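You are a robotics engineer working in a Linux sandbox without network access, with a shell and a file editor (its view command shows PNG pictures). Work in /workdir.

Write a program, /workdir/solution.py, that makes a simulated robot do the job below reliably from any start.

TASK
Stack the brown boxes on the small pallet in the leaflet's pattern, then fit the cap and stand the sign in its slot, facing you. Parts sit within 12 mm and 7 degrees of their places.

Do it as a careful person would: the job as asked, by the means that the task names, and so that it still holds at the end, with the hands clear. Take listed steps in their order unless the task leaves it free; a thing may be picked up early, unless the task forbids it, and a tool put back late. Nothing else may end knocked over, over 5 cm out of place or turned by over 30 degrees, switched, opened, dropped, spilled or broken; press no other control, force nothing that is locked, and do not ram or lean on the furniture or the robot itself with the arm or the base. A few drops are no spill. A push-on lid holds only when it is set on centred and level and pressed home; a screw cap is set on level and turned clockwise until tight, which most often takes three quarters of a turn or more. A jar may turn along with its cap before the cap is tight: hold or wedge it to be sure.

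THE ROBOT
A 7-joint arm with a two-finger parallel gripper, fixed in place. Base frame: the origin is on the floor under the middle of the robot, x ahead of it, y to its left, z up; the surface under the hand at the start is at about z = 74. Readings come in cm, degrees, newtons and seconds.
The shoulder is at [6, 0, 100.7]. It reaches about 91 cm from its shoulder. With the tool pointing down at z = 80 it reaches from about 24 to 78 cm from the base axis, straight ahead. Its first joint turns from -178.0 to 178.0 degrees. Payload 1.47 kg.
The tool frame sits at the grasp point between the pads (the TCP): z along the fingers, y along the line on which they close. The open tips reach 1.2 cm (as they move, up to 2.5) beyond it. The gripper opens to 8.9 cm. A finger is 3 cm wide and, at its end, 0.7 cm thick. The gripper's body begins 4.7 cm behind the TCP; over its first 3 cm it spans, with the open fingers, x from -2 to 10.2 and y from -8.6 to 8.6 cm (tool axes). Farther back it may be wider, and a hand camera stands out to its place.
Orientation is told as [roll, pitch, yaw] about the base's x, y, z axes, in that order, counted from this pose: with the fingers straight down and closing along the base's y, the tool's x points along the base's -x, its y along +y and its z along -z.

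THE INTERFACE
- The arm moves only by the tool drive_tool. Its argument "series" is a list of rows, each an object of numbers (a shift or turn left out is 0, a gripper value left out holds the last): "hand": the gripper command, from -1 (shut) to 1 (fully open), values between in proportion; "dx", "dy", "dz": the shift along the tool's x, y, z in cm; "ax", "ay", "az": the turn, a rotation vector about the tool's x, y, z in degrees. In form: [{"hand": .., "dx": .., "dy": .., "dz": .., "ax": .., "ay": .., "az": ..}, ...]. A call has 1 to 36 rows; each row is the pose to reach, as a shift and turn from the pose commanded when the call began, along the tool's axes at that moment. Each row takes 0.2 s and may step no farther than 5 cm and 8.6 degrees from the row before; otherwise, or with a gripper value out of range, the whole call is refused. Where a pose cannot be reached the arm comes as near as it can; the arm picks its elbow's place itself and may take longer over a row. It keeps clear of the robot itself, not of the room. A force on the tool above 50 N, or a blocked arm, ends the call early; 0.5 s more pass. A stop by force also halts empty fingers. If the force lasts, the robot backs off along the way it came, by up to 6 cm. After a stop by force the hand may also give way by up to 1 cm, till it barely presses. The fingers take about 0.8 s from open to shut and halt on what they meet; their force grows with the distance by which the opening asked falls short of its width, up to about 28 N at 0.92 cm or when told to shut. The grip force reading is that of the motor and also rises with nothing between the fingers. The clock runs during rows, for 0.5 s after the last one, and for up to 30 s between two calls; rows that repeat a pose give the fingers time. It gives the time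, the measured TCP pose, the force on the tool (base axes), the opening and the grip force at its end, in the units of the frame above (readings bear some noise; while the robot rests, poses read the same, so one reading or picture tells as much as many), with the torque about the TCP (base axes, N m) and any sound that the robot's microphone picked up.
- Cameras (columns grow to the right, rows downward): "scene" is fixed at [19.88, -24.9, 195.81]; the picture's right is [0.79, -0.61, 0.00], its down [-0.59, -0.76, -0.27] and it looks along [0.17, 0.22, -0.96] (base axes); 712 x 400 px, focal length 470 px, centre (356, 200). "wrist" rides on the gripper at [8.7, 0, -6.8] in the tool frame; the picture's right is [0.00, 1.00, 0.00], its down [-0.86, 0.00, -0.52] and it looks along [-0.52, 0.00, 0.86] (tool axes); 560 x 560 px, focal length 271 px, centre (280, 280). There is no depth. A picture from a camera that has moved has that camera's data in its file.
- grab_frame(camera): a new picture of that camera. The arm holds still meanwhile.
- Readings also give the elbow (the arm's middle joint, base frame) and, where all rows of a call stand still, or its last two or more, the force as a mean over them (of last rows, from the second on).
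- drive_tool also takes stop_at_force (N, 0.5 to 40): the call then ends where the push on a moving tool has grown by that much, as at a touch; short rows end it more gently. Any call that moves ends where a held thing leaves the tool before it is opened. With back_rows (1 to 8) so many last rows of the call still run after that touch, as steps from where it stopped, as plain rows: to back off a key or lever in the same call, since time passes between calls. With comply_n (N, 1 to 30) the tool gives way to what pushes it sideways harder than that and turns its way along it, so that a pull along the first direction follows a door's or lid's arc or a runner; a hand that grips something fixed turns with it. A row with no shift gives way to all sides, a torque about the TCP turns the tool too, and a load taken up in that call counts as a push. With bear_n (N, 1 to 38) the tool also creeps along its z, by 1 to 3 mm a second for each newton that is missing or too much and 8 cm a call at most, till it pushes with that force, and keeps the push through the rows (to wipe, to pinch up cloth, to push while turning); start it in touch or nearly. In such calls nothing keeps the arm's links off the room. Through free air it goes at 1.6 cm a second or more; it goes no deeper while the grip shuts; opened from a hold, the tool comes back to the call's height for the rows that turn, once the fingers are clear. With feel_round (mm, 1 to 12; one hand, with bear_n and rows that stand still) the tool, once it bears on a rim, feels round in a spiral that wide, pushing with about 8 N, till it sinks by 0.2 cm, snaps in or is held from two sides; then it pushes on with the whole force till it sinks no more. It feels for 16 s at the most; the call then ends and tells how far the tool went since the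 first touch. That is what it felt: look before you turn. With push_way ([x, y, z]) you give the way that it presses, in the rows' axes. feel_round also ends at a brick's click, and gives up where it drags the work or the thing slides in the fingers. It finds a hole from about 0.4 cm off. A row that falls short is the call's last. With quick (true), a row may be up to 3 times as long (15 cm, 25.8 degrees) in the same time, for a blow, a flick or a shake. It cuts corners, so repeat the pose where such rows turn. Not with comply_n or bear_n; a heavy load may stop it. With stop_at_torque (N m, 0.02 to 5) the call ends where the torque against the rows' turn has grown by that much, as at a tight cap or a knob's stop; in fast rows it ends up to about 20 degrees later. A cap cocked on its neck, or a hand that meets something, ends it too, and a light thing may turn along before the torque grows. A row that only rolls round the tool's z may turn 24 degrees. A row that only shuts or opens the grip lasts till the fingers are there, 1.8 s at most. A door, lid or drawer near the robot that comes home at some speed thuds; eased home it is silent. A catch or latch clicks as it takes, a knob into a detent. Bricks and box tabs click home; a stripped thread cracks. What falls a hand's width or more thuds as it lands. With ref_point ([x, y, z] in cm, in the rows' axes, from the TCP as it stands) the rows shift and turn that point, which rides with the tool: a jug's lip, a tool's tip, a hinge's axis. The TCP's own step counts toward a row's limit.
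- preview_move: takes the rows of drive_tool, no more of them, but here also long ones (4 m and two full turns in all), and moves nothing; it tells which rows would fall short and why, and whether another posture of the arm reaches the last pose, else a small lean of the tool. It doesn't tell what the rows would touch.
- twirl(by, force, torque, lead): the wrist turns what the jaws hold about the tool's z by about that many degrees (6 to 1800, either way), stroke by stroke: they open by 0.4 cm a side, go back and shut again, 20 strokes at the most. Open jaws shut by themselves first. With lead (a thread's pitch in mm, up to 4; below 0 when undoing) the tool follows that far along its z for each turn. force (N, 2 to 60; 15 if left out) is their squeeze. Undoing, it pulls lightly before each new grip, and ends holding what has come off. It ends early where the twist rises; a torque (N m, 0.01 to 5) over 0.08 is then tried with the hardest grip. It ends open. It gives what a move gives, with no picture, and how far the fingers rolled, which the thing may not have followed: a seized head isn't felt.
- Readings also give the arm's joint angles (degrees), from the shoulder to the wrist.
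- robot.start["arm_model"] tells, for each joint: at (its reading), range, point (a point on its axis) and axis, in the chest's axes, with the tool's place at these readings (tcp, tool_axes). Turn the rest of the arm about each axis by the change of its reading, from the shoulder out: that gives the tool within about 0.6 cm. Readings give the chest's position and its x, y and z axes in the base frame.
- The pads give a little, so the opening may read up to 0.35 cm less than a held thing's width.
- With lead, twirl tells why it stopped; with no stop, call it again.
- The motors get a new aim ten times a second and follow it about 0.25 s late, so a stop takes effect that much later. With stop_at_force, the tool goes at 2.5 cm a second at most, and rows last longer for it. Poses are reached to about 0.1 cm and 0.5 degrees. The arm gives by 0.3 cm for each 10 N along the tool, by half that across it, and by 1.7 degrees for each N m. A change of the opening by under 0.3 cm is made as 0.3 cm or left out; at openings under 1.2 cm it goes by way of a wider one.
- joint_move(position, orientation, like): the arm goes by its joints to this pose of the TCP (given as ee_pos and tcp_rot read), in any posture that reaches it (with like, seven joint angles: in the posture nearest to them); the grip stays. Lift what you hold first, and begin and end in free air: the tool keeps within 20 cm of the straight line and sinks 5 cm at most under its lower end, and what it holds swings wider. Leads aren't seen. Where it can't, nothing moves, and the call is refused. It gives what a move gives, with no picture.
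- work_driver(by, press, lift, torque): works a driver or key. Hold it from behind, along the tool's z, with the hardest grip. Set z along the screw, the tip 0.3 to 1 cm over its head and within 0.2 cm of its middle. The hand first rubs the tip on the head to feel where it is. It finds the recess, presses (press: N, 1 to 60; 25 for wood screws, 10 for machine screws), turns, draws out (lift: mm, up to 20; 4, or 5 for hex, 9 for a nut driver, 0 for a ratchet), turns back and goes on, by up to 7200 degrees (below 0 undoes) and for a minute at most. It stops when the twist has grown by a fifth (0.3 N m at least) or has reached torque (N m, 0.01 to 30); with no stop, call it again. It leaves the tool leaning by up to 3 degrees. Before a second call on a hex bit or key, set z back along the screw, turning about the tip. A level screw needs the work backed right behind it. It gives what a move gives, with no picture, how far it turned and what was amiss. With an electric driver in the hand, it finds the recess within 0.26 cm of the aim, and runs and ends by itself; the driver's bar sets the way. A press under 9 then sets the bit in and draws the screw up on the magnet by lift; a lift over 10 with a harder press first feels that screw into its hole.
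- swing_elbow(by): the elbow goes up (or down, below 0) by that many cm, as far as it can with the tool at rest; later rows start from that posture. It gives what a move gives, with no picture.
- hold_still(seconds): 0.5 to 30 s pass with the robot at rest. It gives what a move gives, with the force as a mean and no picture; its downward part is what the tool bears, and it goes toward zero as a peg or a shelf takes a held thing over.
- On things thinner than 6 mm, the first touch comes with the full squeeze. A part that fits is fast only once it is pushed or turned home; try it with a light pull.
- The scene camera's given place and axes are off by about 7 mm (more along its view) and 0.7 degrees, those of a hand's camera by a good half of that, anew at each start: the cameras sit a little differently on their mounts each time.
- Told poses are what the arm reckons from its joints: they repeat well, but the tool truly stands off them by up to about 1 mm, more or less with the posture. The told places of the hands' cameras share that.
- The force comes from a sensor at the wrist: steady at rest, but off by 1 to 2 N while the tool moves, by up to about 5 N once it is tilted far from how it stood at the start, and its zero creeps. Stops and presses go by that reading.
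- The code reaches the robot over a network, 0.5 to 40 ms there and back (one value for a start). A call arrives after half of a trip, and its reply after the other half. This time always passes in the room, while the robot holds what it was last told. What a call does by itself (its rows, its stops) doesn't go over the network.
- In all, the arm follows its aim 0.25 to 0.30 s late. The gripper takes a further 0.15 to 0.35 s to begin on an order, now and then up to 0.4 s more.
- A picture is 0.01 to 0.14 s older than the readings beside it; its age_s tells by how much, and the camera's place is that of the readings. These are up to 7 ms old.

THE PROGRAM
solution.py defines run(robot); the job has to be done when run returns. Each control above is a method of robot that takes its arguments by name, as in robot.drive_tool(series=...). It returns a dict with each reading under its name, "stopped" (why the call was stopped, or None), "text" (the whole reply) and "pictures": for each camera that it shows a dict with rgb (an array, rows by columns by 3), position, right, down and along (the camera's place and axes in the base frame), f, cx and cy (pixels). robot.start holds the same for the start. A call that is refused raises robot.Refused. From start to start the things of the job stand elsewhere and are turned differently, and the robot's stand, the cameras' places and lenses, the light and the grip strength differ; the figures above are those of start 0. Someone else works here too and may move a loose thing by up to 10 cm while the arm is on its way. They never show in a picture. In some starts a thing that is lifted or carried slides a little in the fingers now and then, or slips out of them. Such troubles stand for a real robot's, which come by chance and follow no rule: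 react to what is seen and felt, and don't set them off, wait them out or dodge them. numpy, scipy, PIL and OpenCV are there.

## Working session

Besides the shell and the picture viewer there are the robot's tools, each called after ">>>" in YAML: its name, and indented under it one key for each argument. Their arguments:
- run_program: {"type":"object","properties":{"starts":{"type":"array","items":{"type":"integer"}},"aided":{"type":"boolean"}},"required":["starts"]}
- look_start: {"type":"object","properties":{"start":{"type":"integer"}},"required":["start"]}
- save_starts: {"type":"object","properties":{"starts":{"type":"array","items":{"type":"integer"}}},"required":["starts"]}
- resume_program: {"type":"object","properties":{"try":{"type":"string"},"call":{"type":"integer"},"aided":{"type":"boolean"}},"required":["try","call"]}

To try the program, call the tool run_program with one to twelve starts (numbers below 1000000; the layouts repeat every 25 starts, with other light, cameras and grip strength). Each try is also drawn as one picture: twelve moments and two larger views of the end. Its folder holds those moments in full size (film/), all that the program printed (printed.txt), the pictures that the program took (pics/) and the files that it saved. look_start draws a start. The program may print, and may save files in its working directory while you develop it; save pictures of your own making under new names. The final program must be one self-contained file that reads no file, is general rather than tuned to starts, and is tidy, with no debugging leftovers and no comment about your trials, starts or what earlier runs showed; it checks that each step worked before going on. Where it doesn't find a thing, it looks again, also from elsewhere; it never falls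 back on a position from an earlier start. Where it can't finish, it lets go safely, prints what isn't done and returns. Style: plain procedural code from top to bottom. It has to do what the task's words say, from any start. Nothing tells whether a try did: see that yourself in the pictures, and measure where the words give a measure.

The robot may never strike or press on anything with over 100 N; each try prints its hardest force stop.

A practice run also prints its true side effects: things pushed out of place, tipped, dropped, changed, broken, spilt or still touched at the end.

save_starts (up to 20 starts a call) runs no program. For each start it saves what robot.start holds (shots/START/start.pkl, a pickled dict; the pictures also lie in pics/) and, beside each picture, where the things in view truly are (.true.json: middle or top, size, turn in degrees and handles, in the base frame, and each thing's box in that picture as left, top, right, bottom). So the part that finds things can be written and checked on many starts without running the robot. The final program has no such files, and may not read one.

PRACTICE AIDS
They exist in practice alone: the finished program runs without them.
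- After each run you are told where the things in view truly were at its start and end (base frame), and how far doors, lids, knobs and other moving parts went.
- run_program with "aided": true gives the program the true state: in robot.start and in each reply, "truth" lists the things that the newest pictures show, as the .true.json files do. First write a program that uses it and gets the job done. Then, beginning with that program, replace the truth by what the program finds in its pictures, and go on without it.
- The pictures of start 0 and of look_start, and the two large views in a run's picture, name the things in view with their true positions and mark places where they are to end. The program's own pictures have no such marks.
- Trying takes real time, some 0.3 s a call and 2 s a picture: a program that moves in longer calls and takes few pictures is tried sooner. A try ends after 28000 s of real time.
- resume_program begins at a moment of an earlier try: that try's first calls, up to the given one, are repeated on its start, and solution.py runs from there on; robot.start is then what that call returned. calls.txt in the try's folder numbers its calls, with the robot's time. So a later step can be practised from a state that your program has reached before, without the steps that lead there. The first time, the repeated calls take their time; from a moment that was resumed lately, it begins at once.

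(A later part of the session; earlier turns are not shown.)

```bash
cd /workdir && cat build.sh && wc -l dev/*.py && cat dev/a_geom.py dev/b_vision.py
```

```text
cd /workdir; cat dev/a_geom.py dev/b_vision.py dev/c_motion.py dev/d_plan.py dev/e_look.py dev/f_job.py > solution.py
[ "$1" = final ] || cat dev/z_log.py >> solution.py
python3 -c "import solution" && wc -l solution.py
  186 dev/a_geom.py
  450 dev/b_vision.py
   26 dev/bench.py
  206 dev/c_motion.py
  170 dev/d_plan.py
   42 dev/dims.py
    9 dev/drawl.py
   99 dev/e_look.py
  296 dev/f_job.py
   42 dev/lib0.py
   13 dev/mkresume.py
   27 dev/stats.py
    9 dev/sub.py
   26 dev/tl.py
   49 dev/tp.py
   39 dev/tv.py
   61 dev/z_log.py
 1750 total
"""Builds the display pallet: three pinwheel layers of boxes, then the cap, then the sign.

Lengths are in cm and angles in degrees, in the base frame unless said otherwise.
A pose is a dict with a place "p" and axes "R"; a thing is a pose with a "kind".
"""
from itertools import product

import cv2
import numpy as np
from scipy.spatial.transform import Rotation

# The leaflet's layers from the bottom up, each with the side (+1: right) that its front box is shifted to.
LAYERS = [("bell", 1), ("lamp", -1), ("pad", 1)]
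BOX_HEIGHT = {"bell": 5.2, "lamp": 4.2, "pad": 3.2}
BOX_GAP = 0.2
PALLET_HEIGHT = 3.0
CAP_HEIGHT = 2.4
RIDGE_HEIGHT = 2.25
SIGN_TOP = 8.6
SIGN_HEIGHT = 8.2
LEAFLET_LEAN = 28.0

# The shapes, as blocks (low corner, high corner) in each thing's own axes.
SHAPES = {kind: [((-5.5, -2.5, -h / 2), (5.5, 2.5, h / 2))] for kind, h in BOX_HEIGHT.items()}
SHAPES["pallet"] = [((-9.5, -9.5, -PALLET_HEIGHT), (9.5, 9.5, 0)), ((-10.4, -10.4, -PALLET_HEIGHT), (10.4, 10.4, -1.6))]
SHAPES["cap"] = [((-8.75, -8.75, -CAP_HEIGHT), (8.75, 8.75, 0)), ((-4.65, -1.25, 0), (4.65, 1.25, RIDGE_HEIGHT))]
SHAPES["sign"] = [((-6.5, -0.2, -6.0), (6.5, 0.2, 0)), ((-3.0, -0.2, -SIGN_HEIGHT), (3.0, 0.2, -6.0))]
SHAPES["holder"] = [((-4.1, -2.2, 0), (4.1, 2.2, 0.5)), ((-4.1, -1.1, 0), (4.1, 1.1, 2.4))]
SHAPES["leaflet"] = [((-21, 0, 0), (21, 0.3, 29.7)), ((-21, 0.3, 8), (21, 9, 24))]
SLOT = ((-3.15, -0.26, RIDGE_HEIGHT), (3.15, 0.26, RIDGE_HEIGHT))
STRIPE = (5.47, 1.0)
BAND = (0.075, 0.41)
SLAT_PITCH = 3.915
SLAT_GAPS = SLAT_PITCH * np.arange(-1.5, 2)

# Colours against the cardboard's brown, as logs: brightness, red over green, blue over green.
TINTS = {"brown": (0, 0, 0), "bell": (-0.25, 0.08, 0.4), "lamp": (-0.3, -0.53, -0.08), "pad": (-0.15, 0.3, -0.22),
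         "table": (-0.2, -0.4, 0.1), "grey": (0.3, -0.17, 0.18), "yellow": (0, -0.1, -0.5), "blue": (0, -0.4, 0.42)}

SHOULDER = np.array([6.0, 0.0, 100.7])
UP = np.array([0.0, 0.0, 1.0])
FINGERS_DOWN = np.diag([1.0, -1.0, -1.0])
TOLD_MOUNT = {"p": np.array([8.65, 0.0, -6.82]),
              "R": Rotation.from_euler("zy", [90, -31.11], degrees=True).as_matrix()}
FULL_OPENING = 8.9
LONGEST_STRETCH = 64.2
RELEASE = 1.2
TOUCH = 4.0
TABLE = 74.0
CAP_PLATE = 0.2
ALL_OVER = ((40.0, 0.0), 95.0)
HOVER = 10.0
MOST_STEPS = 90
TABLE_FRICTION = 0.55

arm = {}    # the robot, its last readings and what it holds
world = {}  # the calibration and the things that have been found


# ---------------------------------------------------------------- geometry

def turn(axis, degrees):
    return Rotation.from_euler(axis, degrees, degrees=True).as_matrix()


def spin(vector):
    return Rotation.from_rotvec(vector, degrees=True).as_matrix()


def spin_of(axes):
    return Rotation.from_matrix(axes).as_rotvec(degrees=True)


def wrap(angle, period=360.0):
    return (angle + period / 2) % period - period / 2


def bearing(vector):
    return np.degrees(np.arctan2(vector[1], vector[0]))


def unit(vector):
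    return vector / (np.linalg.norm(vector, axis=-1, keepdims=True) + 1e-12)


def span(a, b):
    """The level distance between two places."""
    return float(np.hypot(a[0] - b[0], a[1] - b[1]))


def angle_between(a, b):
    return float(np.degrees(np.arccos(np.clip(unit(a) @ unit(b), -1, 1))))


def swing(a, b):
    """The shortest turn from direction a to direction b, as a rotation vector."""
    return unit(np.cross(a, b)) * angle_between(a, b)


def pose(place, axes, **more):
    return {"p": np.array(place, float), "R": np.array(axes, float), **more}


def shifted(thing, by):
    return {**thing, "p": thing["p"] + by}


def compose(frame, thing):
    return {**thing, "p": frame["p"] + frame["R"] @ thing["p"], "R": frame["R"] @ thing["R"]}


def invert(frame):
    return pose(-frame["R"].T @ frame["p"], frame["R"].T)


def outward(frame, points):
    return frame["p"] + np.asarray(points, float) @ frame["R"].T


def inward(frame, points):
    return (np.asarray(points, float) - frame["p"]) @ frame["R"]


def blocks(frame, shape=None):
    """A shape at a pose, as a list of (middle, axes, half sizes)."""
    return [(outward(frame, np.add(low, high) / 2), frame["R"], np.abs(np.subtract(high, low)) / 2)
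            for low, high in shape or SHAPES[frame["kind"]]]


def all_blocks(things):
    return [block for thing in things for block in blocks(thing)]


def corners(solid):
    signs = np.array([(x, y, z) for x in (-1, 1) for y in (-1, 1) for z in (-1, 1)])
    return np.vstack([middle + (signs * half) @ axes.T for middle, axes, half in solid])


def clearance(first, second):
    """A lower bound on the distance between two lists of blocks; below 0 where they overlap."""
    if not first or not second:
        return np.inf
    (pa, ra, ha), (pb, rb, hb) = ([np.array(column) for column in zip(*solid)] for solid in (first, second))
    rough = (np.linalg.norm(pa[:, None] - pb, axis=2)
             - np.linalg.norm(ha, axis=1)[:, None] - np.linalg.norm(hb, axis=1))
    i, j = np.nonzero(rough < 5)
    if len(i) == 0:
        return 5.0
    a, b = ra[i].transpose(0, 2, 1), rb[j].transpose(0, 2, 1)
    axes = np.concatenate([a, b, unit(np.cross(a[:, :, None], b[:, None]).reshape(-1, 9, 3) + 1e-6)], axis=1)
    apart = np.abs(axes @ (pa[i] - pb[j])[:, :, None])
    apart -= np.abs(axes @ ra[i]) @ ha[i][:, :, None] + np.abs(axes @ rb[j]) @ hb[j][:, :, None]
    return min(5.0, float(apart.max(axis=1).min()))


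def hidden(eye, points, solid, margin=0.0):
    """Which of the points lie behind one of the blocks, seen from the eye."""
    behind = np.zeros(len(points), bool)
    for middle, axes, half in solid:
        start = (eye - middle) @ axes
        rays = (points - eye) @ axes + 1e-9
        one, other = (-half - margin - start) / rays, (half + margin - start) / rays
        enter, leave = np.minimum(one, other).max(axis=1), np.maximum(one, other).min(axis=1)
        behind |= (enter < leave) & (enter > 0) & (enter < 1)
    return behind


def tip_length(opening):
    """How far the finger tips stand beyond the TCP; they swing forward as they close."""
    return float(np.sqrt(5.5 ** 2 - (opening / 2 - 0.9) ** 2) - 3.0)


def finger_blocks(tool, opening):
    tip, y = tip_length(opening), opening / 2
    return blocks(tool, [((-1.55, side * y, tip - 3.0), (1.55, side * (y + 0.85), tip)) for side in (-1, 1)])


def palm_blocks(tool, opening):
    tip, y = tip_length(opening), opening / 2
    shape = [((-3.8, -6.0, -15.0), (3.8, 6.0, -7.3)), ((-2.0, -5.5, -8.0), (2.0, 5.5, -4.6))]
    for side in (-1, 1):
        shape.append(((-1.6, side * y, tip - 5.0), (1.6, side * (y + 2.0), tip - 3.0)))
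        shape.append(((-2.0, side * y, -10.0), (2.0, side * max(y + 4.2, 6.6), tip - 5.0)))
    return blocks(tool, shape)


# ---------------------------------------------------------------- pictures

def make_view(picture, opening):
    """A wrist picture with the pose that the tool had and the blocks of the hand that hide part of it."""
    told = pose(picture["position"], np.array([picture["right"], picture["down"], picture["along"]]).T)
    tool = compose(told, invert(TOLD_MOUNT))
    tool["R"] = spin(spin_of(tool["R"]))
    return {"tool": tool, "rgb": cv2.GaussianBlur(np.asarray(picture["rgb"], np.float32), (0, 0), 0.7) + 8,
            "f": picture["f"], "centre": np.array([picture["cx"], picture["cy"]]) - 0.5,
            "hand": finger_blocks(tool, opening) + palm_blocks(tool, opening)}


def chroma(rgb):
    return np.log(rgb[..., [0, 2]] / rgb[..., [1]])


def balance_colours(views):
    """Takes the camera's colour cast from the green table top."""
    colours = np.vstack([chroma(view["rgb"][::4, ::4]).reshape(-1, 2) for view in views])
    green = colours[(colours[:, 0] < -0.12) & (colours[:, 1] < 0.06)]
    if len(green) == 0:
        raise RuntimeError("the table is not in sight")
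    world["brown"] = np.median(green, axis=0) - TINTS["table"][1:]


def tint_map(view, tint):
    """For each pixel, how much it looks like the tint, or like a dark line: 0 to 1."""
    if "maps" not in view:
        colours = (chroma(view["rgb"]) - world["brown"]).astype(np.float32)
        near = np.stack([np.exp(-((colours - np.float32(c[1:])) ** 2).sum(axis=2) / 0.02) for c in TINTS.values()])
        view["maps"] = dict(zip(TINTS, near / (near.sum(axis=0) + np.float32(1e-30))))
        dip = cv2.morphologyEx(np.log(view["rgb"]).mean(axis=2), cv2.MORPH_BLACKHAT, np.ones((21, 21), np.uint8))
        view["maps"]["dark"] = np.clip(dip * 1.5 - 0.3, 0, 1)
    return view["maps"][tint]


def camera_of(view):
    return compose(view["tool"], world["mount"])


def project(view, points):
    local = inward(camera_of(view), points)
    return local[:, :2] / np.maximum(local[:, 2:], 1e-3) * view["f"] + view["centre"]


def in_sight(view, points, solid=()):
    pixels, eye = project(view, points), camera_of(view)["p"]
    seen = (pixels > 4).all(axis=1) & (pixels < np.array(view["rgb"].shape[1::-1]) - 5).all(axis=1)
    seen[seen] = ~hidden(eye, points[seen], view["hand"], 0.2)
    seen[seen] = ~hidden(eye, points[seen], solid, -0.06)
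    return seen


def sample(image, pixels):
    """The image's values at an array of pixel places."""
    flat = pixels.reshape(-1, 2).astype(np.float32)
    padded = np.vstack([flat, np.zeros((1000 - len(flat) % 1000, 2), np.float32)]).reshape(-1, 1000, 2)
    values = cv2.remap(image, padded, None, cv2.INTER_LINEAR, borderMode=cv2.BORDER_REPLICATE)
    return values.reshape((-1,) + image.shape[2:])[:len(flat)].reshape(pixels.shape[:-1] + image.shape[2:])


# ---------------------------------------------------------------- how things look

def faces(kind):
    """A thing's coloured patches: (low corner, high corner, axis and sign of the normal, tint)."""
    (x0, y0, z0), (x1, y1, z1) = SHAPES[kind][0]

    def walls(low, high, tint):
        return [((x0, y, low), (x1, y, high), 1, np.sign(y), tint) for y in (y0, y1)] + \
               [((x, y0, low), (x, y1, high), 0, np.sign(x), tint) for x in (x0, x1)]

    if kind in BOX_HEIGHT:
        high, low = (z1 - share * (z1 - z0) for share in BAND)
        x, y = STRIPE
        return [((-x, -y, z1), (x, y, z1), 2, 1, kind), ((x0, y0, z1), (x1, -y, z1), 2, 1, "brown"),
                ((x0, y, z1), (x1, y1, z1), 2, 1, "brown"), ((x0, y0, z0), (x1, y1, z0), 2, -1, "brown")] + \
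            walls(low, high, kind) + walls(z0, low, "brown")
    if kind == "pallet":
        return [((x0, y - 0.29, 0), (x1, y + 0.29, 0), 2, 1, "dark") for y in SLAT_GAPS] + \
               [((x0, y - 1.5, 0), (x1, y + 1.5, 0), 2, 1, "brown") for y in SLAT_PITCH * np.arange(-2, 3)]
    if kind == "cap":
        return [((x0, y0, 0), (x1, y1, 0), 2, 1, "brown"), (*SLOT, 2, 1, "dark")] + walls(z0, 0, "bell")
    if kind == "sign":
        return walls(z0, z1, "bell")[:2]
    return [((x0, 0, 0), (x1, 0, 2), 1, -1, "grey")]


def facing(eye, low, high, axis, sign):
    return sign * unit(eye - np.add(low, high) / 2)[axis]


def lines(kind, eye):
    """The edges seen from an eye in the thing's own axes: (end, end, a point inside, what marks the edge).

    The mark is a known step in colour, or the name of the tint that ends there, or "outline"."""
    found = []
    for low, high, axis, sign, tint in faces(kind):
        if tint in ("brown", "grey") or facing(eye, low, high, axis, sign) < 0.25:
            continue
        step = (-1.0, 0.0, 0.0) if tint == "dark" else TINTS[tint]
        along = 1 if axis == 0 else 0
        across = 3 - axis - along
        borders = [(across, high, step), (across, low, step)]
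        if kind == "sign":
            borders[1:] = [(across, low, tint), (along, low, tint), (along, high, tint)]
        elif kind != "pallet" and axis == 2:
            borders += [(along, bound, step if kind == "cap" else tint) for bound in (low, high)]
        elif kind == "cap":
            borders.pop()
        for fixed, bound, mark in borders:
            a, b = np.array(low, float), np.array(high, float)
            a[fixed] = b[fixed] = bound[fixed]
            found.append((a, b, np.add(low, high) / 2, mark))
    low, high = np.array(SHAPES[kind][0], float)
    if kind == "pallet":
        low[2] = -0.01
    for axis, su, sv in product(range(3), (-1, 1), (-1, 1)):
        u, v = (axis + 1) % 3, (axis + 2) % 3
        a, b = low.copy(), high.copy()
        a[u] = b[u] = high[u] if su > 0 else low[u]
        a[v] = b[v] = high[v] if sv > 0 else low[v]
        outline = (su * (eye[u] - a[u]) > 0) != (sv * (eye[v] - a[v]) > 0)
        if outline and not (kind in ("pallet", "sign") and a[2] < 0):
            found.append((a, b, (low + high) / 2, "outline"))
    return found


def patches(kind, spacing):
    """Points spread over the plain parts of a thing's faces, with their normals, tints and areas."""
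    found = []
    for low, high, axis, sign, tint in faces(kind):
        size = np.subtract(high, low)
        counts = np.maximum(1, np.round(size / spacing)).astype(int)
        grid = low + (np.indices(counts).reshape(3, -1).T + 0.5) / counts * size
        if tint == kind and axis == 2:
            grid = grid[np.abs(grid[:, 0]) > 2.6]
        if kind == "sign":
            grid = grid[np.abs(grid[:, 2] + 2.8) > 1.7]
        found += [(point, sign * np.eye(3)[axis], tint, np.delete(size / counts, axis).prod()) for point in grid]
    return [np.array(column) for column in zip(*found)]


def likeness(thing, views, others=()):
    """How well the pictures' colours bear out a thing at its pose: 0 to 1, the poorest of its tints."""
    points, normals, tints, _ = patches(thing["kind"], 0.7)
    points, normals = outward(thing, points), normals @ thing["R"].T
    sums = {tint: np.zeros(2) for tint in set(tints)}
    for view in views:
        weights = (unit(camera_of(view)["p"] - points) * normals).sum(axis=1)
        weights *= (weights > 0.2) & in_sight(view, points, all_blocks([thing, *others]))
        pixels = project(view, points)
        for tint in sums:
            these = tints == tint
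            sums[tint] += sample(tint_map(view, tint), pixels[these]) @ weights[these], weights[these].sum()
    scores = [total / weight for total, weight in sums.values() if weight > 3]
    return float(min(scores)) if len(scores) >= min(2, len(sums)) else 0.0


# ---------------------------------------------------------------- fitting edges

def edge_matches(thing, view, reach, others=()):
< truncated lines 370-406 >
...-4, axis=1)) * (1 - 0.8 * np.roll(own, 4, axis=1))
        else:
            strength[these] = change[these] @ unit(np.multiply(step, (0.5, 1, 1)))
    peaks = (strength >= np.roll(strength, 1, axis=1)) & (strength > np.roll(strength, -1, axis=1))
    rating = strength * peaks * (np.abs(offsets) <= reaches) * (1 - 0.5 * (offsets / reaches) ** 2)
    best, each = rating.argmax(axis=1).clip(1, len(offsets) - 2), np.arange(len(points))
    before, at, after = (strength[each, best + i] for i in (-1, 0, 1))
    found = offsets[best] + 0.25 * (after - before) / np.maximum(2 * at - before - after, 1e-9)
    good = rating[each, best] > 0.04
    return points[good], normals[good], (pixels + found[:, None] * normals)[good], len(points)


def edge_errors(view, points, normals, targets):
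    """The misses across the edges in pixels, and how they grow as each point is shifted."""
    camera = camera_of(view)
    local = inward(camera, points)
    slopes = np.column_stack([normals, -(normals * local[:, :2]).sum(axis=1) / local[:, 2]]) * view["f"] / local[:, 2:]
    return ((project(view, points) - targets) * normals).sum(axis=1), slopes @ camera["R"].T


def twist_slopes(points, slopes, pivot):
    return np.hstack([slopes, np.radians(np.cross(points - pivot, slopes))])


def nudged(thing, twist):
    return {**thing, "p": thing["p"] + twist[:3], "R": spin(twist[3:]) @ thing["R"]}


def fit(thing, views, others=(), freedom=None, reaches=(0.8, 0.4, 0.2)):
    """Moves a thing till its edges lie on the pictures'; "edges" tells the share that then do.

    The rows of freedom are the shifts and turns that it may make, at their likely sizes;
    without it, the thing slides and turns on a level."""
    freedom = np.diag([2, 2, 0, 0, 0, 20.0]) if freedom is None else np.asarray(freedom, float)
    errors, wanted = np.zeros(0), 0
    for reach in reaches:
        matches = [(view, *edge_matches(thing, view, reach, others)) for view in views]
        wanted = sum(match[4] for match in matches)
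        matches = [(view, inward(thing, points), normals, targets) for view, points, normals, targets, _ in matches]
        if sum(len(match[1]) for match in matches) < 10:
            return {**thing, "edges": 0.0}
        for _ in range(6):
            errors, rows = [], []
            for view, local, normals, targets in matches:
                points = outward(thing, local)
                error, slopes = edge_errors(view, points, normals, targets)
                errors.append(error)
                rows.append(twist_slopes(points, slopes, thing["p"]) @ freedom.T)
            errors, rows = np.concatenate(errors), np.vstack(rows)
            weights = 1 / (1 + (errors / max(0.7, 1.5 * np.percentile(np.abs(errors), 70))) ** 2)
            weighted = rows.T * weights
            step = np.linalg.solve(weighted @ rows + 10 * np.eye(len(freedom)), -weighted @ errors)
            thing = nudged(thing, step @ freedom)
    return {**thing, "edges": float((np.abs(errors) < 1.3).sum() / max(wanted, 20))}


def calibrate(things, views, reaches):
    """Fits the camera's mount and the things' places to the views together; each view may be a little off."""
    sizes = np.array([0.4] * 3 + [0.5] * 3 + [3, 3, 30] * len(things) + [0.02] * 3 * len(views))
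    for reach in reaches:
        matches = []
        for i, thing in enumerate(things):
            for k, view in enumerate(views):
                points, normals, targets, _ = edge_matches(thing, view, reach, things[:i] + things[i + 1:])
                if len(points) >= 10:
                    matches.append((i, k, inward(thing, points), normals, targets))
        for _ in range(3):
            system, pull = np.diag(4 / sizes ** 2), np.zeros(len(sizes))
            for i, k, local, normals, targets in matches:
                view, points = views[k], outward(things[i], local)
                errors, slopes = edge_errors(view, points, normals, targets)
                by_mount = -twist_slopes(points, slopes, camera_of(view)["p"]) @ np.kron(np.eye(2), view["tool"]["R"])
                rows = np.hstack([by_mount, twist_slopes(points, slopes, things[i]["p"])[:, [0, 1, 5]], -slopes])
                index = np.r_[:6, 6 + 3 * i + np.arange(3), 6 + 3 * (len(things) + k) + np.arange(3)]
                weighted = rows.T / (1 + (errors / max(0.6, 3 * reach)) ** 2)
                system[np.ix_(index, index)] += weighted @ rows
                pull[index] -= weighted @ errors
            step = np.linalg.solve(system, pull)
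            world["mount"] = nudged(world["mount"], step[:6])
            for thing, (x, y, yaw) in zip(things, step[6:].reshape(-1, 3)):
                thing.update(nudged(thing, np.array([x, y, 0, 0, 0, yaw])))


# ---------------------------------------------------------------- finding things

def plan_view(views, tints, height, middle, radius, others=(), cell=0.4):
    """The tints' likeness on a level over the table, from all the views; steep views count most."""
    ticks = np.arange(-radius, radius, cell)
    x, y = np.meshgrid(middle[0] + ticks, middle[1] + ticks)
    points = np.column_stack([x.ravel(), y.ravel(), np.full(x.size, world["table"] + height)])
    sums, total = np.zeros((len(tints), len(points)), np.float32), np.full(len(points), 1e-6, np.float32)
    for view in views:
        seen = np.flatnonzero(in_sight(view, points, all_blocks(others)))
        weights = unit(camera_of(view)["p"] - points[seen])[:, 2] ** 8
        pixels = project(view, points[seen])
        total[seen] += weights
        for row, tint in zip(sums, tints):
            row[seen] += weights * sample(tint_map(view, tint), pixels)
    return dict(zip(tints, (sums / total).reshape(-1, *x.shape))), points.reshape(*x.shape, 3)


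def best_places(maps, points, pattern, count, period=180):
    """Where a pattern of (tint, weight, x from, x to, y from, y to) matches best: (score, place, yaw)."""
    cell = points[0, 1, 0] - points[0, 0, 0]
    size = int(max(np.hypot(np.abs(part[2:4]).max(), np.abs(part[4:]).max()) for part in pattern) / cell) + 1
    x, y = np.meshgrid(*[np.arange(-size, size + 1) * cell] * 2)
    best, best_yaw = np.full(points.shape[:2], -9, np.float32), np.zeros(points.shape[:2])
    for yaw in np.arange(0, period, 5.0):
        cos, sin = np.cos(np.radians(yaw)), np.sin(np.radians(yaw))
        u, v = cos * x + sin * y, cos * y - sin * x
        kernels = {}
        for tint, weight, u0, u1, v0, v1 in pattern:
            cover = np.clip(np.minimum.reduce([u - u0, u1 - u, v - v0, v1 - v]) / cell + 0.5, 0, 1)
            kernels[tint] = kernels.get(tint, 0) + weight * cover / cover.sum()
        score = sum(cv2.filter2D(maps[tint], -1, kernel.astype(np.float32), borderType=cv2.BORDER_CONSTANT)
                    for tint, kernel in kernels.items())
        best_yaw[score > best] = yaw
        best = np.maximum(best, score)
    rows, columns = np.nonzero((best >= cv2.dilate(best, np.ones((7, 7), np.uint8))) & (best > 0.3))
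    order = np.argsort(-best[rows, columns])[:count]
    return [(best[r, c], points[r, c], best_yaw[r, c]) for r, c in zip(rows[order], columns[order])]


def best_of(guesses, views, others=(), least=0.45, **how):
    """The guess that the pictures bear out best once it is fitted, or None."""
    fitted = [fit(guess, views, others, **how) for guess in guesses]
    fitted = [{**thing, "score": (likeness(thing, views, others) * thing["edges"]) ** 0.5} for thing in fitted]
    return max((thing for thing in fitted if thing["score"] > least), key=lambda thing: thing["score"], default=None)


def rim(tint, weight, half):
    a, b = half + 0.3, half + 1.3
    return [(tint, weight / 4, *bounds) for bounds in ((-a, a, a, b), (-a, a, -b, -a), (a, b, -a, a), (-b, -a, -a, a))]


def find_pallet(views, middle, radius, least):
    """The pallet, its y pointing away from the robot across the slats."""
    pattern = [("brown", 0.6, -9.5, 9.5, -9.5, 9.5), ("dark", -1.0, -9.5, 9.5, -9.5, 9.5)] + rim("brown", -0.4, 9.5)
    pattern += [("dark", 0.25, -9.5, 9.5, y - 0.29, y + 0.29) for y in SLAT_GAPS]
    guesses = []
    for _, place, yaw in best_places(*plan_view(views, ("brown", "dark"), PALLET_HEIGHT, middle, radius), pattern, 3):
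        right = bearing(place - SHOULDER) - 90
        axes = turn("z", right + wrap(yaw - right, 180))
        guesses += [pose(place + slats * SLAT_PITCH * axes[:, 1], axes, kind="pallet") for slats in (0, -1, 1)]
    return best_of(guesses, views, (), least)


def find_cap(views, middle, radius, others=(), height=CAP_HEIGHT):
    pattern = [("brown", 1.0, -8.75, 8.75, -8.75, 8.75), ("dark", -1.0, -8, 8, -8, 8)] + rim("brown", -0.7, 8.75)
    places = best_places(*plan_view(views, ("brown", "dark"), height, middle, radius), pattern, 3, 90)
    return best_of([pose(place, turn("z", yaw + quarter), kind="cap") for _, place, yaw in places
                    for quarter in (0, 90)], views, others)


def find_sign(views, middle, radius, others=()):
    low, _ = plan_view(views, ("bell",), SIGN_TOP - 5.4, middle, radius)
    high, points = plan_view(views, ("bell",), SIGN_TOP - 0.6, middle, radius)
    places = best_places({"bell": np.sqrt(low["bell"] * high["bell"])}, points, [("bell", 1.5, -6.5, 6.5, -0.3, 0.3)], 12)
    guesses = [pose(place + 0.6 * UP, turn("z", yaw), kind="sign") for _, place, yaw in places]
    guesses = [guess for guess in guesses if clearance(blocks(guess), all_blocks(others)) > -0.3]
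    return best_of(guesses[:4], views, others)


def find_leaflet(views, pallet):
    """The leaflet behind the pallet, by its white lower edge with the table in front of it and on both sides."""
    pattern = [("grey", 0.6, -21, 21, 0.3, 2.3), ("table", -0.6, -21, 21, 0.3, 2.3),
               ("table", 0.5, -21, 21, -2.3, -0.3), ("grey", -0.5, -21, 21, -2.3, -0.3),
               ("grey", -0.5, -25, -22.5, -1, 2), ("grey", -0.5, 22.5, 25, -1, 2)]
    maps, points = plan_view(views, ("grey", "table"), 0, outward(pallet, (0, 30, 0)), 65, cell=0.8)
    guesses = [pose(place, turn("z", yaw) @ turn("x", -LEAFLET_LEAN), kind="leaflet")
               for _, place, yaw in best_places(maps, points, pattern, 30, 360)
               if abs(wrap(yaw - bearing(pallet["R"][:, 0]))) < 50 and inward(pallet, place)[1] > 12]
    return best_of(guesses[:1], views, reaches=(2.0, 1.0, 0.5))


def find_boxes(kind, views, middle, radius, others=(), least=0.6):
    """The boxes of a kind that stand upright on the table, the surest first."""
    height = BOX_HEIGHT[kind]
    pattern = [(kind, 0.2, -5.5, -2.6, -1, 1), (kind, 0.2, 2.6, 5.5, -1, 1), (kind, 0.1, -2.6, 2.6, -1, 1),
               ("brown", 0.25, -5.5, 5.5, -2.5, -1.1), ("brown", 0.25, -5.5, 5.5, 1.1, 2.5)]
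    found = []
    for score, place, yaw in best_places(*plan_view(views, ("brown", kind), height, middle, radius), pattern, 8):
        guess = pose(place - height / 2 * UP, turn("z", yaw), kind=kind)
        if score > 0.5 and clearance(blocks(guess), all_blocks(others)) > -1.2:
            found.append(best_of([guess], views, others, least))
    boxes = []
    for box in sorted(filter(None, found), key=lambda box: -box["score"]):
        if clearance(blocks(box), all_blocks(boxes)) > -0.6:
            boxes.append(box)
    return boxes


def find_table(views, things):
    """The outline of the table top round the things that stand on it."""
    maps, points = plan_view(views, ("table",), 0, *ALL_OVER, cell=1.0)
    known = corners(all_blocks(things))[:, :2].astype(np.float32)
    inner = cv2.convexHull(known)
    green = points[cv2.erode(maps["table"], np.ones((5, 5), np.uint8)) > 0.8][:, :2]
    near = [point for point in green.tolist() if cv2.pointPolygonTest(inner, point, True) > -8]
    return cv2.convexHull(np.array(known.tolist() + near, np.float32))


def evidence(view, tint, others):
    """Two maps to rate guesses by: where the tint shows and no known thing explains it, and where cardboard does."""
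    eye = camera_of(view)["p"]
    known = np.zeros(view["rgb"].shape[:2], np.uint8)
    for thing in others:
        for low, high, axis, sign, own in faces(thing["kind"]):
            points = corners(blocks(thing, [(low, high)]))
            if own == tint and facing(inward(thing, eye), low, high, axis, sign) > 0 and in_sight(view, points).any():
                outline = cv2.convexHull(project(view, points).clip(-2000, 2000).astype(np.int32))
                cv2.fillConvexPoly(known, outline, 1)
    fresh = (2 * tint_map(view, tint) - 1) * (1 - cv2.dilate(known, np.ones((5, 5), np.uint8)))
    return np.dstack([fresh, 0.4 * (tint_map(view, "brown") - 0.8)]).astype(np.float32)


def find_tumbled(kind, views, middle, radius, others):
    """A thing that lies any way up, on anything: random guesses climb toward the colour that is unexplained."""
    tint = kind if kind in BOX_HEIGHT else "bell"
    maps = [evidence(view, tint, others) for view in views]
    points, normals, tints, areas = patches(kind, 1.4 if kind != "cap" else 2.4)
    tinted = tints == tint

    def rate(places, turns):
        axes, total = turns.as_matrix().transpose(0, 2, 1), 0
        spots, ways = places[:, None] + points @ axes, normals @ axes
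        for view, both in zip(views, maps):
            values = sample(both, project(view, spots.reshape(-1, 3))).reshape(len(places), -1, 2)
            shown = np.maximum(0, (unit(camera_of(view)["p"] - places)[:, None] * ways).sum(axis=2)) * areas
            total = total + (shown * np.where(tinted, values[..., 0], values[..., 1])).sum(axis=1)
        return total

    cells = np.mgrid[-radius:radius, -radius:radius, 0.4:20].reshape(3, -1).T + (*middle[:2], world["table"])
    votes = sum(in_sight(view, cells) * sample(cv2.blur(np.maximum(both[..., 0], 0), (7, 7)), project(view, cells)) ** 2
                for view, both in zip(views, maps))
    dice = np.random.default_rng(0)
    turns = Rotation.from_quat(dice.normal(size=(12000, 4)))
    places = dice.choice(cells[np.argsort(-votes)[:150]], 12000) - turns.apply(dice.choice(points[tinted], 12000))
    ratings = rate(places, turns)
    for count, size in ((1500, 1.0), (600, 0.7), (250, 0.45), (100, 0.3), (40, 0.15)):
        keep = np.argsort(-ratings)[:count]
        places, turns, ratings = places[keep], turns[keep], ratings[keep]
        for _ in range(25):
            new_places = places + dice.normal(size=(count, 3)) * size * 0.7
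            new_turns = Rotation.from_rotvec(dice.normal(size=(count, 3)) * size * 0.2) * turns
            new_ratings = rate(new_places, new_turns)
            better = new_ratings > ratings
            places[better], ratings[better] = new_places[better], new_ratings[better]
            turns = Rotation.from_quat(np.where(better[:, None], new_turns.as_quat(), turns.as_quat()))
    guesses = [pose(place, axes, kind=kind) for place, axes in zip(places, turns.as_matrix())]
    return best_of(guesses, views, others, 0.6, freedom=np.diag([1, 1, 1, 10, 10, 10]), reaches=(1.0, 0.6, 0.3, 0.2))
```

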